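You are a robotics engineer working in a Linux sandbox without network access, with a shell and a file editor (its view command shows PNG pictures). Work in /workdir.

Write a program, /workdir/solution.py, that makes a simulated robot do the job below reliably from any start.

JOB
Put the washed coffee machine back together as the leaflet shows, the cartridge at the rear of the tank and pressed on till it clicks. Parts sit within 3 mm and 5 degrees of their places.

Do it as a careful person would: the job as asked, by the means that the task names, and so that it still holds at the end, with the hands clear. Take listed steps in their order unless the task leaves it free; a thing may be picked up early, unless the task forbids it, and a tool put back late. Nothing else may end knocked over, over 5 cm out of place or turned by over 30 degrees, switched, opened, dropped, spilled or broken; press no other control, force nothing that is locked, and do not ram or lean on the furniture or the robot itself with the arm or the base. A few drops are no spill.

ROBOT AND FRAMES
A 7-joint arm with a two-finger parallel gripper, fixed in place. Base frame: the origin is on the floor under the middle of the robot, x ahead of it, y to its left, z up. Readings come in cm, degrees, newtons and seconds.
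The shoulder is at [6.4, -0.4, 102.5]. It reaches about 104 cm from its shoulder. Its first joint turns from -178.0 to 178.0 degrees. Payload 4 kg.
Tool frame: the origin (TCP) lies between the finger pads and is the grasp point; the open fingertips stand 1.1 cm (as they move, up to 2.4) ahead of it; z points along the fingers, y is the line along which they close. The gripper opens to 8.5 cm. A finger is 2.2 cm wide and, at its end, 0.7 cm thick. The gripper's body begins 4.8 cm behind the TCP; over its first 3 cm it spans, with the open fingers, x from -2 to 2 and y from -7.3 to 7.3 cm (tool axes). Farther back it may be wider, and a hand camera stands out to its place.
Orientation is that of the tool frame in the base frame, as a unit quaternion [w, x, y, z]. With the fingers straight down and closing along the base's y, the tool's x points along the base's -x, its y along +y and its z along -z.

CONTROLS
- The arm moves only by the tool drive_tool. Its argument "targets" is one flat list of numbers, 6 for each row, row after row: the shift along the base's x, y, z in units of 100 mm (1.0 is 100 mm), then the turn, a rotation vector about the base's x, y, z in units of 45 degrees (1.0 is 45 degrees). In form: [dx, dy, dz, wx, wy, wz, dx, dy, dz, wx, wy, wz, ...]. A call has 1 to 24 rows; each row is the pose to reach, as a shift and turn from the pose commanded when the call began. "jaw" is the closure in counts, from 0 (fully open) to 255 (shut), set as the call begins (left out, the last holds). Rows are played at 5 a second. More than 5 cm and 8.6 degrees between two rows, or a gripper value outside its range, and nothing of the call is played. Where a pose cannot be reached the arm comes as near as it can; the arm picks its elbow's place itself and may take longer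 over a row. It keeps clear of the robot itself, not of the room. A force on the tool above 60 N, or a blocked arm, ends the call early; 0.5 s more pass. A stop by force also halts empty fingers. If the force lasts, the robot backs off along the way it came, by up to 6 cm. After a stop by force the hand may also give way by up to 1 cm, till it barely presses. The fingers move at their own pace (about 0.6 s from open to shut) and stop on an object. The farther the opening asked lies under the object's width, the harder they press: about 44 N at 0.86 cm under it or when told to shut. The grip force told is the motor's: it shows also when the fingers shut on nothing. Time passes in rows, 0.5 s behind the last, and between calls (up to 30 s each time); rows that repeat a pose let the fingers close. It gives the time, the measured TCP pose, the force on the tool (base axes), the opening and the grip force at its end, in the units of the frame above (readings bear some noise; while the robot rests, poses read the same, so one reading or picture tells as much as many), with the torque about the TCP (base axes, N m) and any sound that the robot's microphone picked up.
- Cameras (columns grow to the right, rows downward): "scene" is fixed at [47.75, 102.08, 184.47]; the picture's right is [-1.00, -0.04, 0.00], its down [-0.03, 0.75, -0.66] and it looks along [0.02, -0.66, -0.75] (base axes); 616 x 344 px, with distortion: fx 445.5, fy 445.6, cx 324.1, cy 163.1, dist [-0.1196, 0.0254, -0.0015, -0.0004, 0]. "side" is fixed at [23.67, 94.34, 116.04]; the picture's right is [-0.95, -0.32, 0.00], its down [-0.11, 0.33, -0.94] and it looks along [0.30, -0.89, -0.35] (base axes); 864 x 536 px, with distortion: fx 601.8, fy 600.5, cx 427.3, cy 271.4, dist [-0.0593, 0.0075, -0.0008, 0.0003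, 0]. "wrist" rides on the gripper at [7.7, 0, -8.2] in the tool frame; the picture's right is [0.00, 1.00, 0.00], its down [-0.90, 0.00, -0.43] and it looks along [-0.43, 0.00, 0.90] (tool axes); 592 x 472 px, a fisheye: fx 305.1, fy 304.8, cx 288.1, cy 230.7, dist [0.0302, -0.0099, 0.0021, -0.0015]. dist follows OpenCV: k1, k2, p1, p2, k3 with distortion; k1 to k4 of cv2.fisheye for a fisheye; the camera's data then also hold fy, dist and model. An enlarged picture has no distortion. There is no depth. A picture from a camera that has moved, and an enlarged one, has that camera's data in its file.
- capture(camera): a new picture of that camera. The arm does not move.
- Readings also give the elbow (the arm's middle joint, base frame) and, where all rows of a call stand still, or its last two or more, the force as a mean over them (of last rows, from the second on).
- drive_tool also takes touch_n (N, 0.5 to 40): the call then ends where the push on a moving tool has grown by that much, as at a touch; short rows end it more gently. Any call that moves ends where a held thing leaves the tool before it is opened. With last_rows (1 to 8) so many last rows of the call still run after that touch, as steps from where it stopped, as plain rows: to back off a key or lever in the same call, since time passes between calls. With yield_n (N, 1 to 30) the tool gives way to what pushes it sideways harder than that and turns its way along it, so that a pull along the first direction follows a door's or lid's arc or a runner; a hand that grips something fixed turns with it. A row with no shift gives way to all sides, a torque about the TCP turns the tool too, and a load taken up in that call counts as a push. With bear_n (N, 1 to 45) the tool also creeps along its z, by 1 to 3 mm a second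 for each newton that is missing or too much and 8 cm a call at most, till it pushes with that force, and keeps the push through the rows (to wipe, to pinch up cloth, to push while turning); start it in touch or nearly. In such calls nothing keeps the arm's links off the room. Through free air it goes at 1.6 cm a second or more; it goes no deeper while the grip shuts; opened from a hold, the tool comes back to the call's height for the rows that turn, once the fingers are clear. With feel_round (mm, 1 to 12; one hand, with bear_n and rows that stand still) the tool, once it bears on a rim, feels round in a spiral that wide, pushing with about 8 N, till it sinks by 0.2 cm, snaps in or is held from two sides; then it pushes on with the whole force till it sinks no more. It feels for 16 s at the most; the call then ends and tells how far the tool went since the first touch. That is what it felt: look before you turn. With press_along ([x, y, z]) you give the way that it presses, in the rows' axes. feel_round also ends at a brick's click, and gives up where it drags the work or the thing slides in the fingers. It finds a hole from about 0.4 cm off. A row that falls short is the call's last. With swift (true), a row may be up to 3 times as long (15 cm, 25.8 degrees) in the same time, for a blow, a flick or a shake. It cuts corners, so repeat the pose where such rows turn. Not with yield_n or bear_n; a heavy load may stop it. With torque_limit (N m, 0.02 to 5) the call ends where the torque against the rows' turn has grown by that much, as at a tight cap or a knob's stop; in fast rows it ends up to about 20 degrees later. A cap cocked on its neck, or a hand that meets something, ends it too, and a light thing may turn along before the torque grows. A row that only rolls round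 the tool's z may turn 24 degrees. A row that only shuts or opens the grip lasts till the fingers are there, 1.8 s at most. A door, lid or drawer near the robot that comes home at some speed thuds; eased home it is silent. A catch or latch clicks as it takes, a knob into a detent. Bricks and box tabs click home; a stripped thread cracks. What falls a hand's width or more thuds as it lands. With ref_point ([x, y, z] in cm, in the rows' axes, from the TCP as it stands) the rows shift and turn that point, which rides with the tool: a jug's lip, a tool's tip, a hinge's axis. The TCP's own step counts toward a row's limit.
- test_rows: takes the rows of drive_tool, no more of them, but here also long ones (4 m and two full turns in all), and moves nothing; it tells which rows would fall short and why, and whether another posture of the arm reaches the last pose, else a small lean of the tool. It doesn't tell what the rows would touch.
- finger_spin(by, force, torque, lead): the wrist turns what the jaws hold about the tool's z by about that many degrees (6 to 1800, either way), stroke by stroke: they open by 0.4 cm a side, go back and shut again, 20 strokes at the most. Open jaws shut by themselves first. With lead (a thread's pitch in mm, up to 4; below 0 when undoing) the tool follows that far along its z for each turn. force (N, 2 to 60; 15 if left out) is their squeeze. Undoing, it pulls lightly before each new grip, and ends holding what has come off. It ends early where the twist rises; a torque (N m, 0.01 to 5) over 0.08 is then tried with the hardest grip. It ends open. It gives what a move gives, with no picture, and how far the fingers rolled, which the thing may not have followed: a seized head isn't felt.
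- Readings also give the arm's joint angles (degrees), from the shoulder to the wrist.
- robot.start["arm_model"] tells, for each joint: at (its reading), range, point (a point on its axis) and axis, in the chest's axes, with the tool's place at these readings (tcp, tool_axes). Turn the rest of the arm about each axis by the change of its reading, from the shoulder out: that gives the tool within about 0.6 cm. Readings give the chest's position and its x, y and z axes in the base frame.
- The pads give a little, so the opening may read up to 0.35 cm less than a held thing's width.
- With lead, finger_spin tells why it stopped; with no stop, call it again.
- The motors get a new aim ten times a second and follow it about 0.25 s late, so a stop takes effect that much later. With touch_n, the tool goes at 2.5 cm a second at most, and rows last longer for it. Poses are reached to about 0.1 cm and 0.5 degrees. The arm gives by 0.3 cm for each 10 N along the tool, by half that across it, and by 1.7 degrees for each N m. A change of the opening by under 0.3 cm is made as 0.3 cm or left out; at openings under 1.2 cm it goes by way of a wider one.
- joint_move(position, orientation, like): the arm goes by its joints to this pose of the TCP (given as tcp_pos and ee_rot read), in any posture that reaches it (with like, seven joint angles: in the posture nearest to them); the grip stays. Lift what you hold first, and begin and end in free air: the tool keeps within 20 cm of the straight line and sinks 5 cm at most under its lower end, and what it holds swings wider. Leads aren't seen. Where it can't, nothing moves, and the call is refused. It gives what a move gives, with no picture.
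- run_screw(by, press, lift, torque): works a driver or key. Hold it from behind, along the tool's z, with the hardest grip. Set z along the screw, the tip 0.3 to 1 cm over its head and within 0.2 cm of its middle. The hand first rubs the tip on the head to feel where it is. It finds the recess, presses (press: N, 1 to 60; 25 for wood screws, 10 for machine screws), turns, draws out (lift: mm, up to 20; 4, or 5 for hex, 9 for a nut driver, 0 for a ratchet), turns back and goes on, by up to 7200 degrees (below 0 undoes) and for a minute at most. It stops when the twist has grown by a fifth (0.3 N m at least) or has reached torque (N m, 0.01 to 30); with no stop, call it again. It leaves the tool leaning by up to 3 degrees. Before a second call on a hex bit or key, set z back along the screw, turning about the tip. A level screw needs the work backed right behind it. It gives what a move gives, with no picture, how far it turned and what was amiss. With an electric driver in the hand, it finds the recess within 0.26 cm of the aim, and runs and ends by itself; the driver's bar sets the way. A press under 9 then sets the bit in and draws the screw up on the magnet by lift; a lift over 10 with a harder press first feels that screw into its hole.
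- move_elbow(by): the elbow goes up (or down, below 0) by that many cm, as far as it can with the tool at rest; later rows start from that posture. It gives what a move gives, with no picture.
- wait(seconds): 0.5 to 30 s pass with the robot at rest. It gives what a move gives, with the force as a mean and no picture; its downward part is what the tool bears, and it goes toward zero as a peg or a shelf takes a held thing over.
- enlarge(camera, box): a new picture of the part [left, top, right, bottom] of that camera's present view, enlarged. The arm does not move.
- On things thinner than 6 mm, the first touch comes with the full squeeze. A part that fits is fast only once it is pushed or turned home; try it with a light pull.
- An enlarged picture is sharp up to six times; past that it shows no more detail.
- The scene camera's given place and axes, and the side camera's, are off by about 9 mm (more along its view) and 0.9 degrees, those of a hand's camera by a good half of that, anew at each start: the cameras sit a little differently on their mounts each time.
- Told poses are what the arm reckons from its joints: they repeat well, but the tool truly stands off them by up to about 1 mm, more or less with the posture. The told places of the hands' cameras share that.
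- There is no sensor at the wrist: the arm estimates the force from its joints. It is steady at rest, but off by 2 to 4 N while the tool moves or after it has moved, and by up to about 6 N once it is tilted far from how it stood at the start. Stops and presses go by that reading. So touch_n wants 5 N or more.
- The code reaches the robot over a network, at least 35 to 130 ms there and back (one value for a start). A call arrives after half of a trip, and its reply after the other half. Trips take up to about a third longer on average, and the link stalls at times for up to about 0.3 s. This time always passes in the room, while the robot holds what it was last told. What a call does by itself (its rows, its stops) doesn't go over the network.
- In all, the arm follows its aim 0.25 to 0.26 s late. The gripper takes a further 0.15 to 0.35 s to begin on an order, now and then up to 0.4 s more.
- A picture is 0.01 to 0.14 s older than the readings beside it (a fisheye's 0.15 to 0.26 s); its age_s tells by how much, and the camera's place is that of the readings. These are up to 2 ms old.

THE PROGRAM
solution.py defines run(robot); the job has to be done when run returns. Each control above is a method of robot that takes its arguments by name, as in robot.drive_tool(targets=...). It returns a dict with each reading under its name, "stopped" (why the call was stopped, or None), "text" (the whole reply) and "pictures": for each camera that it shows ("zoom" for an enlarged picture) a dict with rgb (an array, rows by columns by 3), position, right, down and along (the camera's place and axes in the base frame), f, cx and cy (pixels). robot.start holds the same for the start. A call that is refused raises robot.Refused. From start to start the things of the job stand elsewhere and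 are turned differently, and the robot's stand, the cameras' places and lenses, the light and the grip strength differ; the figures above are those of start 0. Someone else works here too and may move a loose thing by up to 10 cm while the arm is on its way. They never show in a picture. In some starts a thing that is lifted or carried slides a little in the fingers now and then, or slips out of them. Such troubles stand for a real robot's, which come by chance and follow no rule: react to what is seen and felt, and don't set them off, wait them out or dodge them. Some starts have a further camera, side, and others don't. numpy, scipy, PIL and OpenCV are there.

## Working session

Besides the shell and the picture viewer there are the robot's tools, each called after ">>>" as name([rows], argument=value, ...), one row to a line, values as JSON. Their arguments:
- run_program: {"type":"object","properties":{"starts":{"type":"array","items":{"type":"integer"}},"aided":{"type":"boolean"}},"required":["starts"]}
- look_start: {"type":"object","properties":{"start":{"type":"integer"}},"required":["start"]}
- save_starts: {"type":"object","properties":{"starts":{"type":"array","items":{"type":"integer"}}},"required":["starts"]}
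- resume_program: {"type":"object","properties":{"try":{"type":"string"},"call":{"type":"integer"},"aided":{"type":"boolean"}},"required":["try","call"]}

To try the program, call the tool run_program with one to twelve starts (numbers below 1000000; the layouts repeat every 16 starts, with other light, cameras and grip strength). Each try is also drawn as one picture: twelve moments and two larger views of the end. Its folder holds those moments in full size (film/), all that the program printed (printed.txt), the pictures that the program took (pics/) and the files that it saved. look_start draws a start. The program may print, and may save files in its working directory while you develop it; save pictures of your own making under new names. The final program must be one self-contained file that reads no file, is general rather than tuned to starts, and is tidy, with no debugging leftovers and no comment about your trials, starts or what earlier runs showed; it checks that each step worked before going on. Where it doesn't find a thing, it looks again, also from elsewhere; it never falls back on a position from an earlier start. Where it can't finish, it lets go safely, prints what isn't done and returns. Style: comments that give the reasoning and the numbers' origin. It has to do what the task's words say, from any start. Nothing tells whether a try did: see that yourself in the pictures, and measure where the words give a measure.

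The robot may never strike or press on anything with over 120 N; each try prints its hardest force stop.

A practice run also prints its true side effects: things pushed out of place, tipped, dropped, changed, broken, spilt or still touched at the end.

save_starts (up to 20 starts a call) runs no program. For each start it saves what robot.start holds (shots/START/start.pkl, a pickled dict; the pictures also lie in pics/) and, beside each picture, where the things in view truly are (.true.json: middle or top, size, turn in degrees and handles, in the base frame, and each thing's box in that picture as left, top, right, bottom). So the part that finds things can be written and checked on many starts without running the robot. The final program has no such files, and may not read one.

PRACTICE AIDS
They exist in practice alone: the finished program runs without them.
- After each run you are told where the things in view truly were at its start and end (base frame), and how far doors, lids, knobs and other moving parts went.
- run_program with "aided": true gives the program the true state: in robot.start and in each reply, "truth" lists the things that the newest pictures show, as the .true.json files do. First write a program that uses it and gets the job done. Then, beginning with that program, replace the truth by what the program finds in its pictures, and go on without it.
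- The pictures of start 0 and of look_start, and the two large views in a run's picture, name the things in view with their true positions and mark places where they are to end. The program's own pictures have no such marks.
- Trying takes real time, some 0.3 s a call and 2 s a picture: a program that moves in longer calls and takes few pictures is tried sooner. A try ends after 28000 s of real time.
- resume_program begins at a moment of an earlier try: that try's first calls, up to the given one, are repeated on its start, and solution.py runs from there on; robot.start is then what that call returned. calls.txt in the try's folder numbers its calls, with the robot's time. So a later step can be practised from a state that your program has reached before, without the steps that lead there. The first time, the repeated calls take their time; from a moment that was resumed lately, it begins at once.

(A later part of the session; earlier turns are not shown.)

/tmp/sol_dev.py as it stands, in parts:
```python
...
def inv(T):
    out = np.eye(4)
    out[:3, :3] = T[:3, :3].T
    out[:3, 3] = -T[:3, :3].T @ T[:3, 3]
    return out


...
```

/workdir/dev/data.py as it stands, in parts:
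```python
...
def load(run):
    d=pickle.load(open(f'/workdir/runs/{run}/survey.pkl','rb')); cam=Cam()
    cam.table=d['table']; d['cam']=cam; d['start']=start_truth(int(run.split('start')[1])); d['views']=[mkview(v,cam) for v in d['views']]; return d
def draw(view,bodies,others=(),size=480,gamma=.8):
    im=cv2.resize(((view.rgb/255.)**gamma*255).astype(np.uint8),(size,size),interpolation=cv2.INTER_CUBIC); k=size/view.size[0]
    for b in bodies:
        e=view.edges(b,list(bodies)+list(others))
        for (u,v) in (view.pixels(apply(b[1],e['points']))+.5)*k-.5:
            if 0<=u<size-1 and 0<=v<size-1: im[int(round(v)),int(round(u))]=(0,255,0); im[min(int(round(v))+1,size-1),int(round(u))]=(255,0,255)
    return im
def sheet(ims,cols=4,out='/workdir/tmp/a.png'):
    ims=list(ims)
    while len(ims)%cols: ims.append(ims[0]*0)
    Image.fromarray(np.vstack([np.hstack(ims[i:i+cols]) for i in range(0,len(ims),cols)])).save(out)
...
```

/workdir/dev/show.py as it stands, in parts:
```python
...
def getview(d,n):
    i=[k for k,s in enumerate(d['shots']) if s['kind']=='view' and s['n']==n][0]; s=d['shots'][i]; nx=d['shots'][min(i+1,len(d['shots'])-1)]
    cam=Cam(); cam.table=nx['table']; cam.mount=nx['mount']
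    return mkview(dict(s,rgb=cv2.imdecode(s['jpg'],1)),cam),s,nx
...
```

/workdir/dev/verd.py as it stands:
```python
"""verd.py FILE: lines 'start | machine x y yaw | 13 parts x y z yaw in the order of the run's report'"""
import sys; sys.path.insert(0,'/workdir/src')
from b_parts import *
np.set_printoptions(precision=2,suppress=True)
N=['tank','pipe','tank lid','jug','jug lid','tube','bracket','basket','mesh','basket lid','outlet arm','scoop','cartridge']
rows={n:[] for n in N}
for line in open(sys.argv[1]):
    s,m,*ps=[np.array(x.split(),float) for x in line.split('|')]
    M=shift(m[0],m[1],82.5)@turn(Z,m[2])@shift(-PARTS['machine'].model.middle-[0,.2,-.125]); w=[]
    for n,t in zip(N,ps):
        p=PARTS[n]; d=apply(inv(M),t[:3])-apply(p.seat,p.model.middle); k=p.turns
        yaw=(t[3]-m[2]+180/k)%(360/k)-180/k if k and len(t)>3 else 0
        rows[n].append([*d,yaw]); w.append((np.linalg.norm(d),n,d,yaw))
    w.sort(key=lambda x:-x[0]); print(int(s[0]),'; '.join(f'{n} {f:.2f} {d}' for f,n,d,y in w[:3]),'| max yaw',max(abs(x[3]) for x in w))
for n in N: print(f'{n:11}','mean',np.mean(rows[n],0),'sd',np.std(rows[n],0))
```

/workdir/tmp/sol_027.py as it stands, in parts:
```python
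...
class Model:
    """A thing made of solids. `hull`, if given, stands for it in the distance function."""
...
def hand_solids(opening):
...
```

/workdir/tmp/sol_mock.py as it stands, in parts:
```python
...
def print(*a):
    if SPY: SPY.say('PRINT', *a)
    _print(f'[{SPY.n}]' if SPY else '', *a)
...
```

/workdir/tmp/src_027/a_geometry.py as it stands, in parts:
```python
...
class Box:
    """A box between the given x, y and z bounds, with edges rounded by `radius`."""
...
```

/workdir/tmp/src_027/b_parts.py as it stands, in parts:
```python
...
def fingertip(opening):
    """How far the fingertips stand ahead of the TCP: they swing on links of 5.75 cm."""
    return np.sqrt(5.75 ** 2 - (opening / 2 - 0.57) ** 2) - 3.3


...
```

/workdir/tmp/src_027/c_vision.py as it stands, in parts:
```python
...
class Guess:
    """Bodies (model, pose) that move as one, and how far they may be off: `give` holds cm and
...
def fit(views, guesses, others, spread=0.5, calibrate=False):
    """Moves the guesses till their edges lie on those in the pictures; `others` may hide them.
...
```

```bash
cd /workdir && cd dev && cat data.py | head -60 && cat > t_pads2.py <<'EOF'
from t_lineup import *
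ims=[]
for r in sorted(glob.glob('/workdir/runs/026_*'))[:4]:
    if not os.path.exists(r+'/shots.pkl'): continue
    d=pickle.load(open(r+'/shots.pkl','rb'))
    ps=[s for s in d['shots'] if s.get('pads')]
    for s in ps[:2]:
        v,s,nx=getview(d,s['n']); v.camera.mount=d['shots'][-1]['mount']; print(r[-4:],s['opening'],v.f,v.size)
        sol=hand_solids(s['opening']); m=Model([sol[0],sol[6]])
        class NoF:
            def hides(s,e,p): return np.zeros(len(p),bool)
        v.fingers=NoF()
        ims.append(draw(v,[(m,v.tool)] if len(ims)%2 else [],size=592))
sheet(ims[:6],3)
EOF
python3 t_pads2.py
```

```text
import sys,pickle,time,glob,os; sys.path.insert(0,'/workdir/src')
from c_vision import *
from PIL import Image
np.set_printoptions(suppress=True,precision=2,linewidth=200)
class Cam: 
    def __init__(s): s.mount=np.eye(4)
def mkview(v,cam):
    t=v['told']; cam.on_tool=inv(v['tool'])@t; w=View(dict(rgb=v['rgb'],position=t[:3,3],right=t[:3,0],down=t[:3,1],along=t[:3,2],f=v['f'],cx=v['centre'][0],cy=v['centre'][1]),cam,v['tool'],v['opening']); w.kind=v.get('kind'); return w
exec(open('/workdir/dev/truthpose.py').read())
import json
def start_truth(s):
    th={}
    for f in glob.glob(f'/workdir/shots/{s%16}/pics/*.true.json'):
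        for t in json.load(open(f))['things']: th[t['name']]=t
    return truth_poses(th.values())
def load(run):
    d=pickle.load(open(f'/workdir/runs/{run}/survey.pkl','rb')); cam=Cam()
    cam.table=d['table']; d['cam']=cam; d['start']=start_truth(int(run.split('start')[1])); d['views']=[mkview(v,cam) for v in d['views']]; return d
def draw(view,bodies,others=(),size=480,gamma=.8):
    im=cv2.resize(((view.rgb/255.)**gamma*255).astype(np.uint8),(size,size),interpolation=cv2.INTER_CUBIC); k=size/view.size[0]
    for b in bodies:
        e=view.edges(b,list(bodies)+list(others))
        for (u,v) in (view.pixels(apply(b[1],e['points']))+.5)*k-.5:
            if 0<=u<size-1 and 0<=v<size-1: im[int(round(v)),int(round(u))]=(0,255,0); im[min(int(round(v))+1,size-1),int(round(u))]=(255,0,255)
    return im
def sheet(ims,cols=4,out='/workdir/tmp/a.png'):
    ims=list(ims)
    while len(ims)%cols: ims.append(ims[0]*0)
    Image.fromarray(np.vstack([np.hstack(ims[i:i+cols]) for i in range(0,len(ims),cols)])).save(out)
RUNS=sorted(r.split('/')[-2] for r in glob.glob('/workdir/runs/*/survey.pkl') if '009_' not in r)
def level(model,pose): return shift(*apply(pose,model.middle)[:2],pose[2,3])
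1043 8.5 459.9 [592 592]
1043 8.5 459.9 [592 592]
1055 8.5 461.9 [592 592]
1055 8.5 461.9 [592 592]
1058 8.5 456.1 [592 592]
1058 8.5 456.1 [592 592]
1059 8.5 458.0 [592 592]
1059 8.5 458.0 [592 592]
```

View /workdir/tmp/a.png

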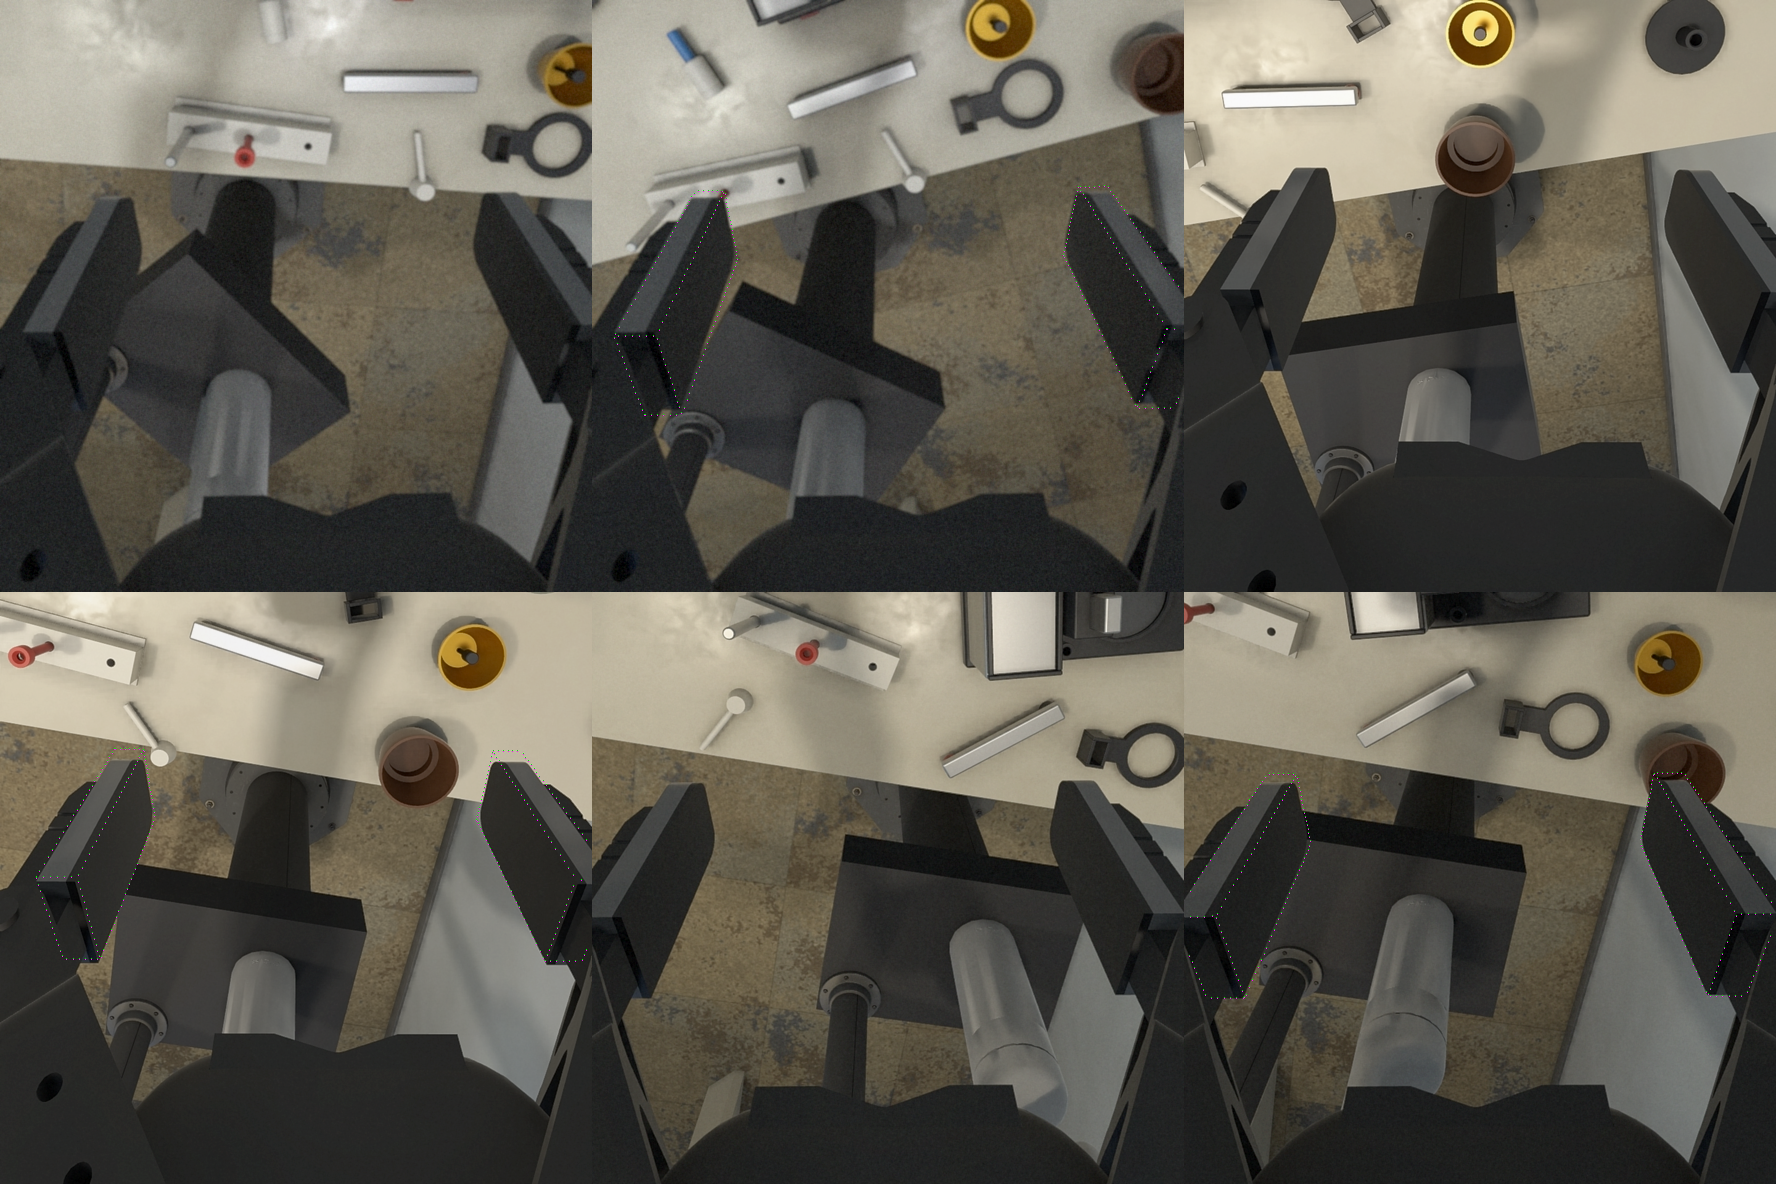

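```bash
cd /workdir && sed -n 60,241p src/a_geometry.py; cat dev/t_lineup.py | head -30
```

```text
    return T


def apply(T, points):
    return np.asarray(points, float) @ T[:3, :3].T + T[:3, 3]


def heading(v):
    return np.degrees(np.arctan2(v[1], v[0]))


def angle_between(a, b):
    return np.degrees(np.arccos(np.clip(np.sum(unit(a) * unit(b), -1), -1, 1)))


# ----------------------------------------------------------------------------------------
# Solids. Each has a mesh (to predict its edges in a picture) and a distance function (to
# keep the hand off it).
# ----------------------------------------------------------------------------------------
class Box:
    """A box between the given x, y and z bounds, with edges rounded by `radius`."""

    def __init__(self, x, y, z, colour=None, radius=0.0, place=np.eye(4)):
        bounds = np.array([(-b, b) if np.isscalar(b) else b for b in (x, y, z)], float)
        self.place = place @ shift(bounds.mean(1))
        self.half = np.abs(bounds[:, 1] - bounds[:, 0]) / 2
        self.colour, self.radius = colour, radius

    def mesh(self):
        signs = np.array([(i, j, k) for i in (-1, 1) for j in (-1, 1) for k in (-1, 1)])
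        # Three steps to a quarter circle follow a rounded edge within 3 % of its radius.
        c, s = np.cos(np.pi / 6), 0.5
        ball = np.array([(1, 0, 0), (0, 1, 0), (0, 0, 1), (c, s, 0), (s, c, 0), (c, 0, s), (s, 0, c),
                         (0, c, s), (0, s, c), unit([1, 1, 1])] if self.radius else [(0, 0, 0)], float)
        corners = self.half - self.radius + self.radius * ball
        points = (signs[:, None] * corners).reshape(-1, 3)
        faces = ConvexHull(points).simplices
        a, b, c = points[faces.T]
        inward = np.sum(np.cross(b - a, c - a) * a, 1) < 0
        faces[inward] = faces[inward, ::-1]
        return apply(self.place, points), faces

    def distance(self, points):
        q = np.abs(apply(inv(self.place), points)) - self.half + self.radius
        return np.linalg.norm(np.maximum(q, 0), axis=-1) + np.minimum(q.max(-1), 0) - self.radius


class Lathe:
    """A turned shape: a closed outline of (radius, height) pairs, counter-clockwise."""

    def __init__(self, outline, colour=None, place=np.eye(4)):
        self.outline, self.colour, self.place = np.array(outline, float), colour, place

    def mesh(self, n=32):
        a = np.arange(n) * 2 * np.pi / n
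        r, z = self.outline.T[:, :, None]
        points = np.stack([r * np.cos(a), r * np.sin(a), z + 0 * a], -1).reshape(-1, 3)
        index = np.arange(len(points)).reshape(-1, n)
        index = np.where(r == 0, index[:, :1], index)
        p, q = index, np.roll(index, -1, 1)
        s, t = np.roll(p, -1, 0), np.roll(q, -1, 0)
        faces = np.concatenate([np.stack([p, q, t], -1), np.stack([p, t, s], -1)]).reshape(-1, 3)
        return apply(self.place, points), faces[np.all(faces != np.roll(faces, 1, 1), 1)]

    def distance(self, points):
        local = apply(inv(self.place), points)
        r, z = np.hypot(local[..., 0], local[..., 1]), local[..., 2]
        nearest, inside = np.full(r.shape, np.inf), np.zeros(r.shape, bool)
        for (r0, z0), (r1, z1) in zip(self.outline, np.roll(self.outline, -1, 0)):
            if r0 == r1 == 0:
                continue
            dr, dz = r1 - r0, z1 - z0
            u = np.clip(((r - r0) * dr + (z - z0) * dz) / (dr * dr + dz * dz), 0, 1)
            nearest = np.minimum(nearest, np.hypot(r - r0 - u * dr, z - z0 - u * dz))
            if dz:
                inside ^= ((z0 > z) != (z1 > z)) & (r < r0 + (z - z0) * dr / dz)
        return np.where(inside, -nearest, nearest)


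def rod(radius, z0, z1, colour=None, bevel=0.0, place=np.eye(4)):
    side = [(radius - bevel, z0), (radius, z0 + bevel), (radius, z1 - bevel), (radius - bevel, z1)]
    return Lathe([(0, z0)] + (side if bevel else side[1:3]) + [(0, z1)], colour, place)


def ring(inner, outer, z0, z1, colour=None, place=np.eye(4)):
    return Lathe([(inner, z0), (outer, z0), (outer, z1), (inner, z1)], colour, place)


def along(a, b):
    """A frame at a whose z points to b, for two points with the same y."""
    d = np.subtract(b, a)
    return shift(a) @ turn(Y, np.degrees(np.arctan2(d[0], d[2])))


def walls(x, y, z, thickness, colour=None, radius=0.0, place=np.eye(4)):
    """Four walls round a rectangle of the inner half widths x and y."""
    return ([Box(x + thickness, (s * y, s * (y + thickness)), z, colour, radius, place) for s in (-1, 1)]
            + [Box((s * x, s * (x + thickness)), y + radius, z, colour, radius, place) for s in (-1, 1)])


class Model:
    """A thing made of solids. `hull`, if given, stands for it in the distance function."""

    def __init__(self, solids, hull=None):
        self.hull = hull or solids
        points, faces, colours, count = [], [], [], 0
        for solid in solids:
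            p, f = solid.mesh()
            points.append(p)
            faces.append(f + count)
            colours += [solid.colour] * len(f)
            count += len(p)
        self.points, self.faces = np.concatenate(points), np.concatenate(faces)
        self.colours = np.array(colours)
        a, b, c = self.points[self.faces.T]
        self.normals = unit(np.cross(b - a, c - a))
        self.areas = np.linalg.norm(np.cross(b - a, c - a), axis=1) / 2
        outer = self.points if hull is None else np.concatenate([solid.mesh()[0] for solid in hull])
        low, high = outer.min(0), outer.max(0)
        self.middle, self.half = (low + high) / 2, (high - low) / 2
        self.reach = np.linalg.norm(self.points - self.middle, axis=1).max()
        # Every edge of a closed mesh occurs twice, so sorting pairs up its two faces.
        pairs = np.sort(np.stack([self.faces, np.roll(self.faces, -1, 1)], -1).reshape(-1, 2), 1)
        order = np.lexsort(pairs.T)
        edges, sides = pairs[order[::2]], (order // 3).reshape(-1, 2)
        bend = np.sum(self.normals[sides[:, 0]] * self.normals[sides[:, 1]], 1)
        self.edges, self.sides = edges[bend < 0.9999], sides[bend < 0.9999]
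        # On white, a chamfer's creases are too faint to be seen.
        self.sharp = bend[bend < 0.9999] < np.cos(np.radians(np.where(self.colours[self.sides[:, 0]] == 'white', 60, 40)))

    def distance(self, points):
        return np.min([solid.distance(points) for solid in self.hull], 0)

    def surface(self, count):
        """Points spread evenly over the surface, and the faces they lie on."""
        face = np.searchsorted(np.cumsum(self.areas), (np.arange(count) + 0.5) / count * self.areas.sum())
        # Multiples of two irrational numbers fill a triangle more evenly than random ones.
        u = np.arange(count)[:, None] * [0.7548777, 0.5698403] % 1
        u = np.where(u.sum(1, keepdims=True) > 1, 1 - u, u)
        a, b, c = self.points[self.faces[face].T]
        return a + u[:, :1] * (b - a) + u[:, 1:] * (c - a), face

    def facing(self, eye):
        return np.sum(self.normals * (eye - self.points[self.faces[:, 0]]), 1) > 0

    def hides(self, eye, points, slack=0.03):
        """Which points lie behind this thing by more than the slack, seen from the eye."""
        rays = points - eye
        length = np.linalg.norm(rays, axis=1)
        u = np.clip(rays @ (self.middle - eye) / length ** 2, 0, 1)
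        near = np.linalg.norm(eye + u[:, None] * rays - self.middle, axis=1) < self.reach
        out = np.zeros(len(points), bool)
        if near.any():
            # Written in a triangle's three corner rays, a ray that passes through it has three
            # positive weights, and their sum is its length in units of the way to the triangle.
            corners = self.points[self.faces[self.facing(eye)]] - eye
            corners = corners[np.abs(np.linalg.det(corners)) > 1e-9]
            inverse = np.linalg.inv(corners).transpose(2, 1, 0).astype(np.float32)
            w = [rays[near].astype(np.float32) @ m for m in inverse]
            out[near] = np.any((w[0] > 0) & (w[1] > 0) & (w[2] > 0)
                               & (w[0] + w[1] + w[2] > 1 + slack / length[near, None]), 1)
        return out

    def contour(self, eye, spacing):
        """Points on the outlines and sharp edges seen from the eye. With each come the edge's
        direction, the way across it that leads off its visible face, and that face."""
        front = self.facing(eye)[self.sides]
        drawn = np.flatnonzero((front[:, 0] != front[:, 1]) | (self.sharp & front.all(1)))
        a, b = self.points[self.edges[drawn].T]
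        # Edges are measured as the eye sees them, so those seen end-on get few points.
        length = np.linalg.norm(np.cross(b - a, unit((a + b) / 2 - eye)), axis=1)
        ends = np.cumsum(length)
        s = np.arange(spacing / 2, ends[-1], spacing)
        k = np.searchsorted(ends, s)
        u = 1 - (ends[k] - s) / length[k]
        points, tangent, edge = a[k] + u[:, None] * (b - a)[k], unit(b - a)[k], drawn[k]
        face = self.sides[edge, np.where(front[edge, 0], 0, 1)]
        out = unit(np.cross(tangent, points - eye))
        out *= np.sign(np.sum(out * (points - self.points[self.faces[face]].mean(1)), 1))[:, None]
        seen = ~self.hides(eye, points + 0.01 * out)
        return dict(points=points[seen], tangent=tangent[seen], out=out[seen], face=face[seen],
                    outline=~front[edge[seen]].all(1), edge=edge[seen], u=u[seen])
"""relative error (held part vs machine) at line-ups, with variants of the machine's z give"""
from t_route import *
import re
def job_of(d,s):
    r=R(); r.start=d['start']; job=Job(r); job.scene.poses={k:frame(p[:3,3],*p[:3,:3].T) for k,p in s['poses'].items()}; job.scene.bases=dict(s['bases']); job.scene.table[:]=s['table']; job.camera.mount=s['mount']
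    job.held,job.grip,job.width,job.lost=s['held'],s['grip'],s['width'],dict(s['lost']); vars(job).update(s['extra'])
    job.arm.pose,job.arm.angles,job.arm.opening=s['tool'],s['angles'],s['opening']; return job
if __name__=='__main__':
  rows=[]
  for run in sorted(glob.glob('/workdir/runs/01[67]_*')+glob.glob('/workdir/runs/02*')):
    if not os.path.exists(run+'/shots.pkl'): continue
    d=pickle.load(open(run+'/shots.pkl','rb')); L=open(run+'/log.txt').read().split('\n')
    ns=[int(L[i+1].split('view')[1]) for i,l in enumerate(L) if '> line_up' in l and 'view' in L[i+1] and any('refit machine' in x for x in L[i:i+30])]
    for n in ns:
        v,s,nx=getview(d,n)
        if not s['held'] or 'coffee machine' not in s['fresh']: continue
        T={TRUTH_NAMES.get(k):t for k,t in s['things'].items() if k in s['fresh']}
        if s['held'] not in T: continue
        job=job_of(d,s); v.camera=job.camera; name=s['held']
        if np.linalg.norm((job.in_hand()[0][1]-job.seat(name))[:2,3])>1.5: continue
        job.grip=nx['grip'] if nx['held']==name else s['grip']
        model,pose=job.in_hand()[0]; eh=apply(pose,model.middle)-T[name]['centre']
        M=shift(T['machine']['centre'])@turn(Z,T['machine']['yaw'])@shift(-PARTS['machine'].model.middle-[0,0.2,-0.125])
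        out=[]
        for gz,gt in ((0,0),(0.02,0),(0.1,0),(0.1,0.3)):
            g=job.guess('machine',loose=0.5); g.give[2]=gz; g.give[3:5]=gt
            g=refine([v],g,job.others('machine'),0.35)
            em=apply(g.pose,PARTS[name].seat[:3,3]+model.middle)-apply(M,PARTS[name].seat[:3,3]+model.middle)
            out.append(eh-em)
        slant=angle_between(v.pose[:3,2],-Z)
```

```bash
cd /workdir/dev && cat > t_pads3.py <<'EOF'
from t_lineup import *
tip=fingertip(8.5); print(tip)
def models(half=4.25,wx=1.1,heel=3.75,th=0.7):
    pads=Model([Box(wx,(s*half,s*(half+th)),(tip-heel,tip)) for s in (-1,1)])
    mask=Model([Box(1.4,(s*4.0,s*5.3),(tip-0.6,tip+0.3)) for s in (-1,1)]+[Box(1.4,(s*4.6,s*6.3),(tip-4.5,tip)) for s in (-1,1)]+[Box(2.0,2.6,(-8.9,-5.35))])
    return pads,mask
pads,mask=models()
allo=[];ims=[]
for r in sorted(glob.glob('/workdir/runs/026_*')):
    if not os.path.exists(r+'/shots.pkl'): continue
    d=pickle.load(open(r+'/shots.pkl','rb')); out=[]
    for s in [s for s in d['shots'] if s.get('pads')]:
        v,s,nx=getview(d,s['n']); v.camera.mount=d['shots'][-1]['mount']; v.fingers=mask
        g=Guess([(pads,v.tool)],[.5,.5,.5,0,0,0],v.tool); fit([v],[g],[],0.3)
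        out.append((*(inv(v.pose)@g.pose)[:3,3]-(inv(v.pose)@v.tool)[:3,3],g.support,g.count))
    if len(ims)<6: ims.append(draw(v,g.bodies,size=592))
    out=np.array(out); allo.append(np.median(out,0))
    print(r[-4:],'h %.2f'%d['shots'][-1]['table'][2,3],'median',np.median(out,0),'sd',out[:,:3].std(0).round(3),flush=True)
print(np.mean(allo,0),np.std(allo,0)); sheet(ims,3)
EOF
python3 t_pads3.py
```

```text
1.1181557238286661
1043 h 73.97 median [ -0.05  -0.15  -0.18   0.71 135.  ] sd [0.03 0.02 0.05]
1055 h 74.04 median [ -0.01  -0.01  -0.15   0.66 133.  ] sd [0.03 0.03 0.05]
1058 h 74.01 median [ -0.01  -0.09  -0.16   0.63 140.  ] sd [0.01 0.01 0.05]
1059 h 74.08 median [  0.08  -0.03  -0.23   0.64 131.  ] sd [0.01 0.02 0.03]
1061 h 74.00 median [  0.03  -0.14  -0.18   0.67 137.  ] sd [0.01 0.   0.02]
1062 h 73.95 median [ -0.07  -0.13  -0.16   0.62 123.  ] sd [0.02 0.02 0.07]
1063 h 73.78 median [ -0.09  -0.05  -0.11   0.62 126.  ] sd [0.01 0.03 0.06]
1064 h 74.11 median [  0.07   0.03  -0.18   0.7  132.  ] sd [0.02 0.02 0.04]
1065 h 74.00 median [ -0.03  -0.06  -0.23   0.63 138.  ] sd [0.01 0.01 0.05]
1066 h 73.98 median [ -0.01  -0.08  -0.19   0.62 127.  ] sd [0.01 0.02 0.06]
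1067 h 73.98 median [ -0.01  -0.03  -0.18   0.63 136.  ] sd [0.02 0.03 0.08]
[ -0.01  -0.07  -0.18   0.65 132.55] [0.05 0.05 0.03 0.03 5.14]
```

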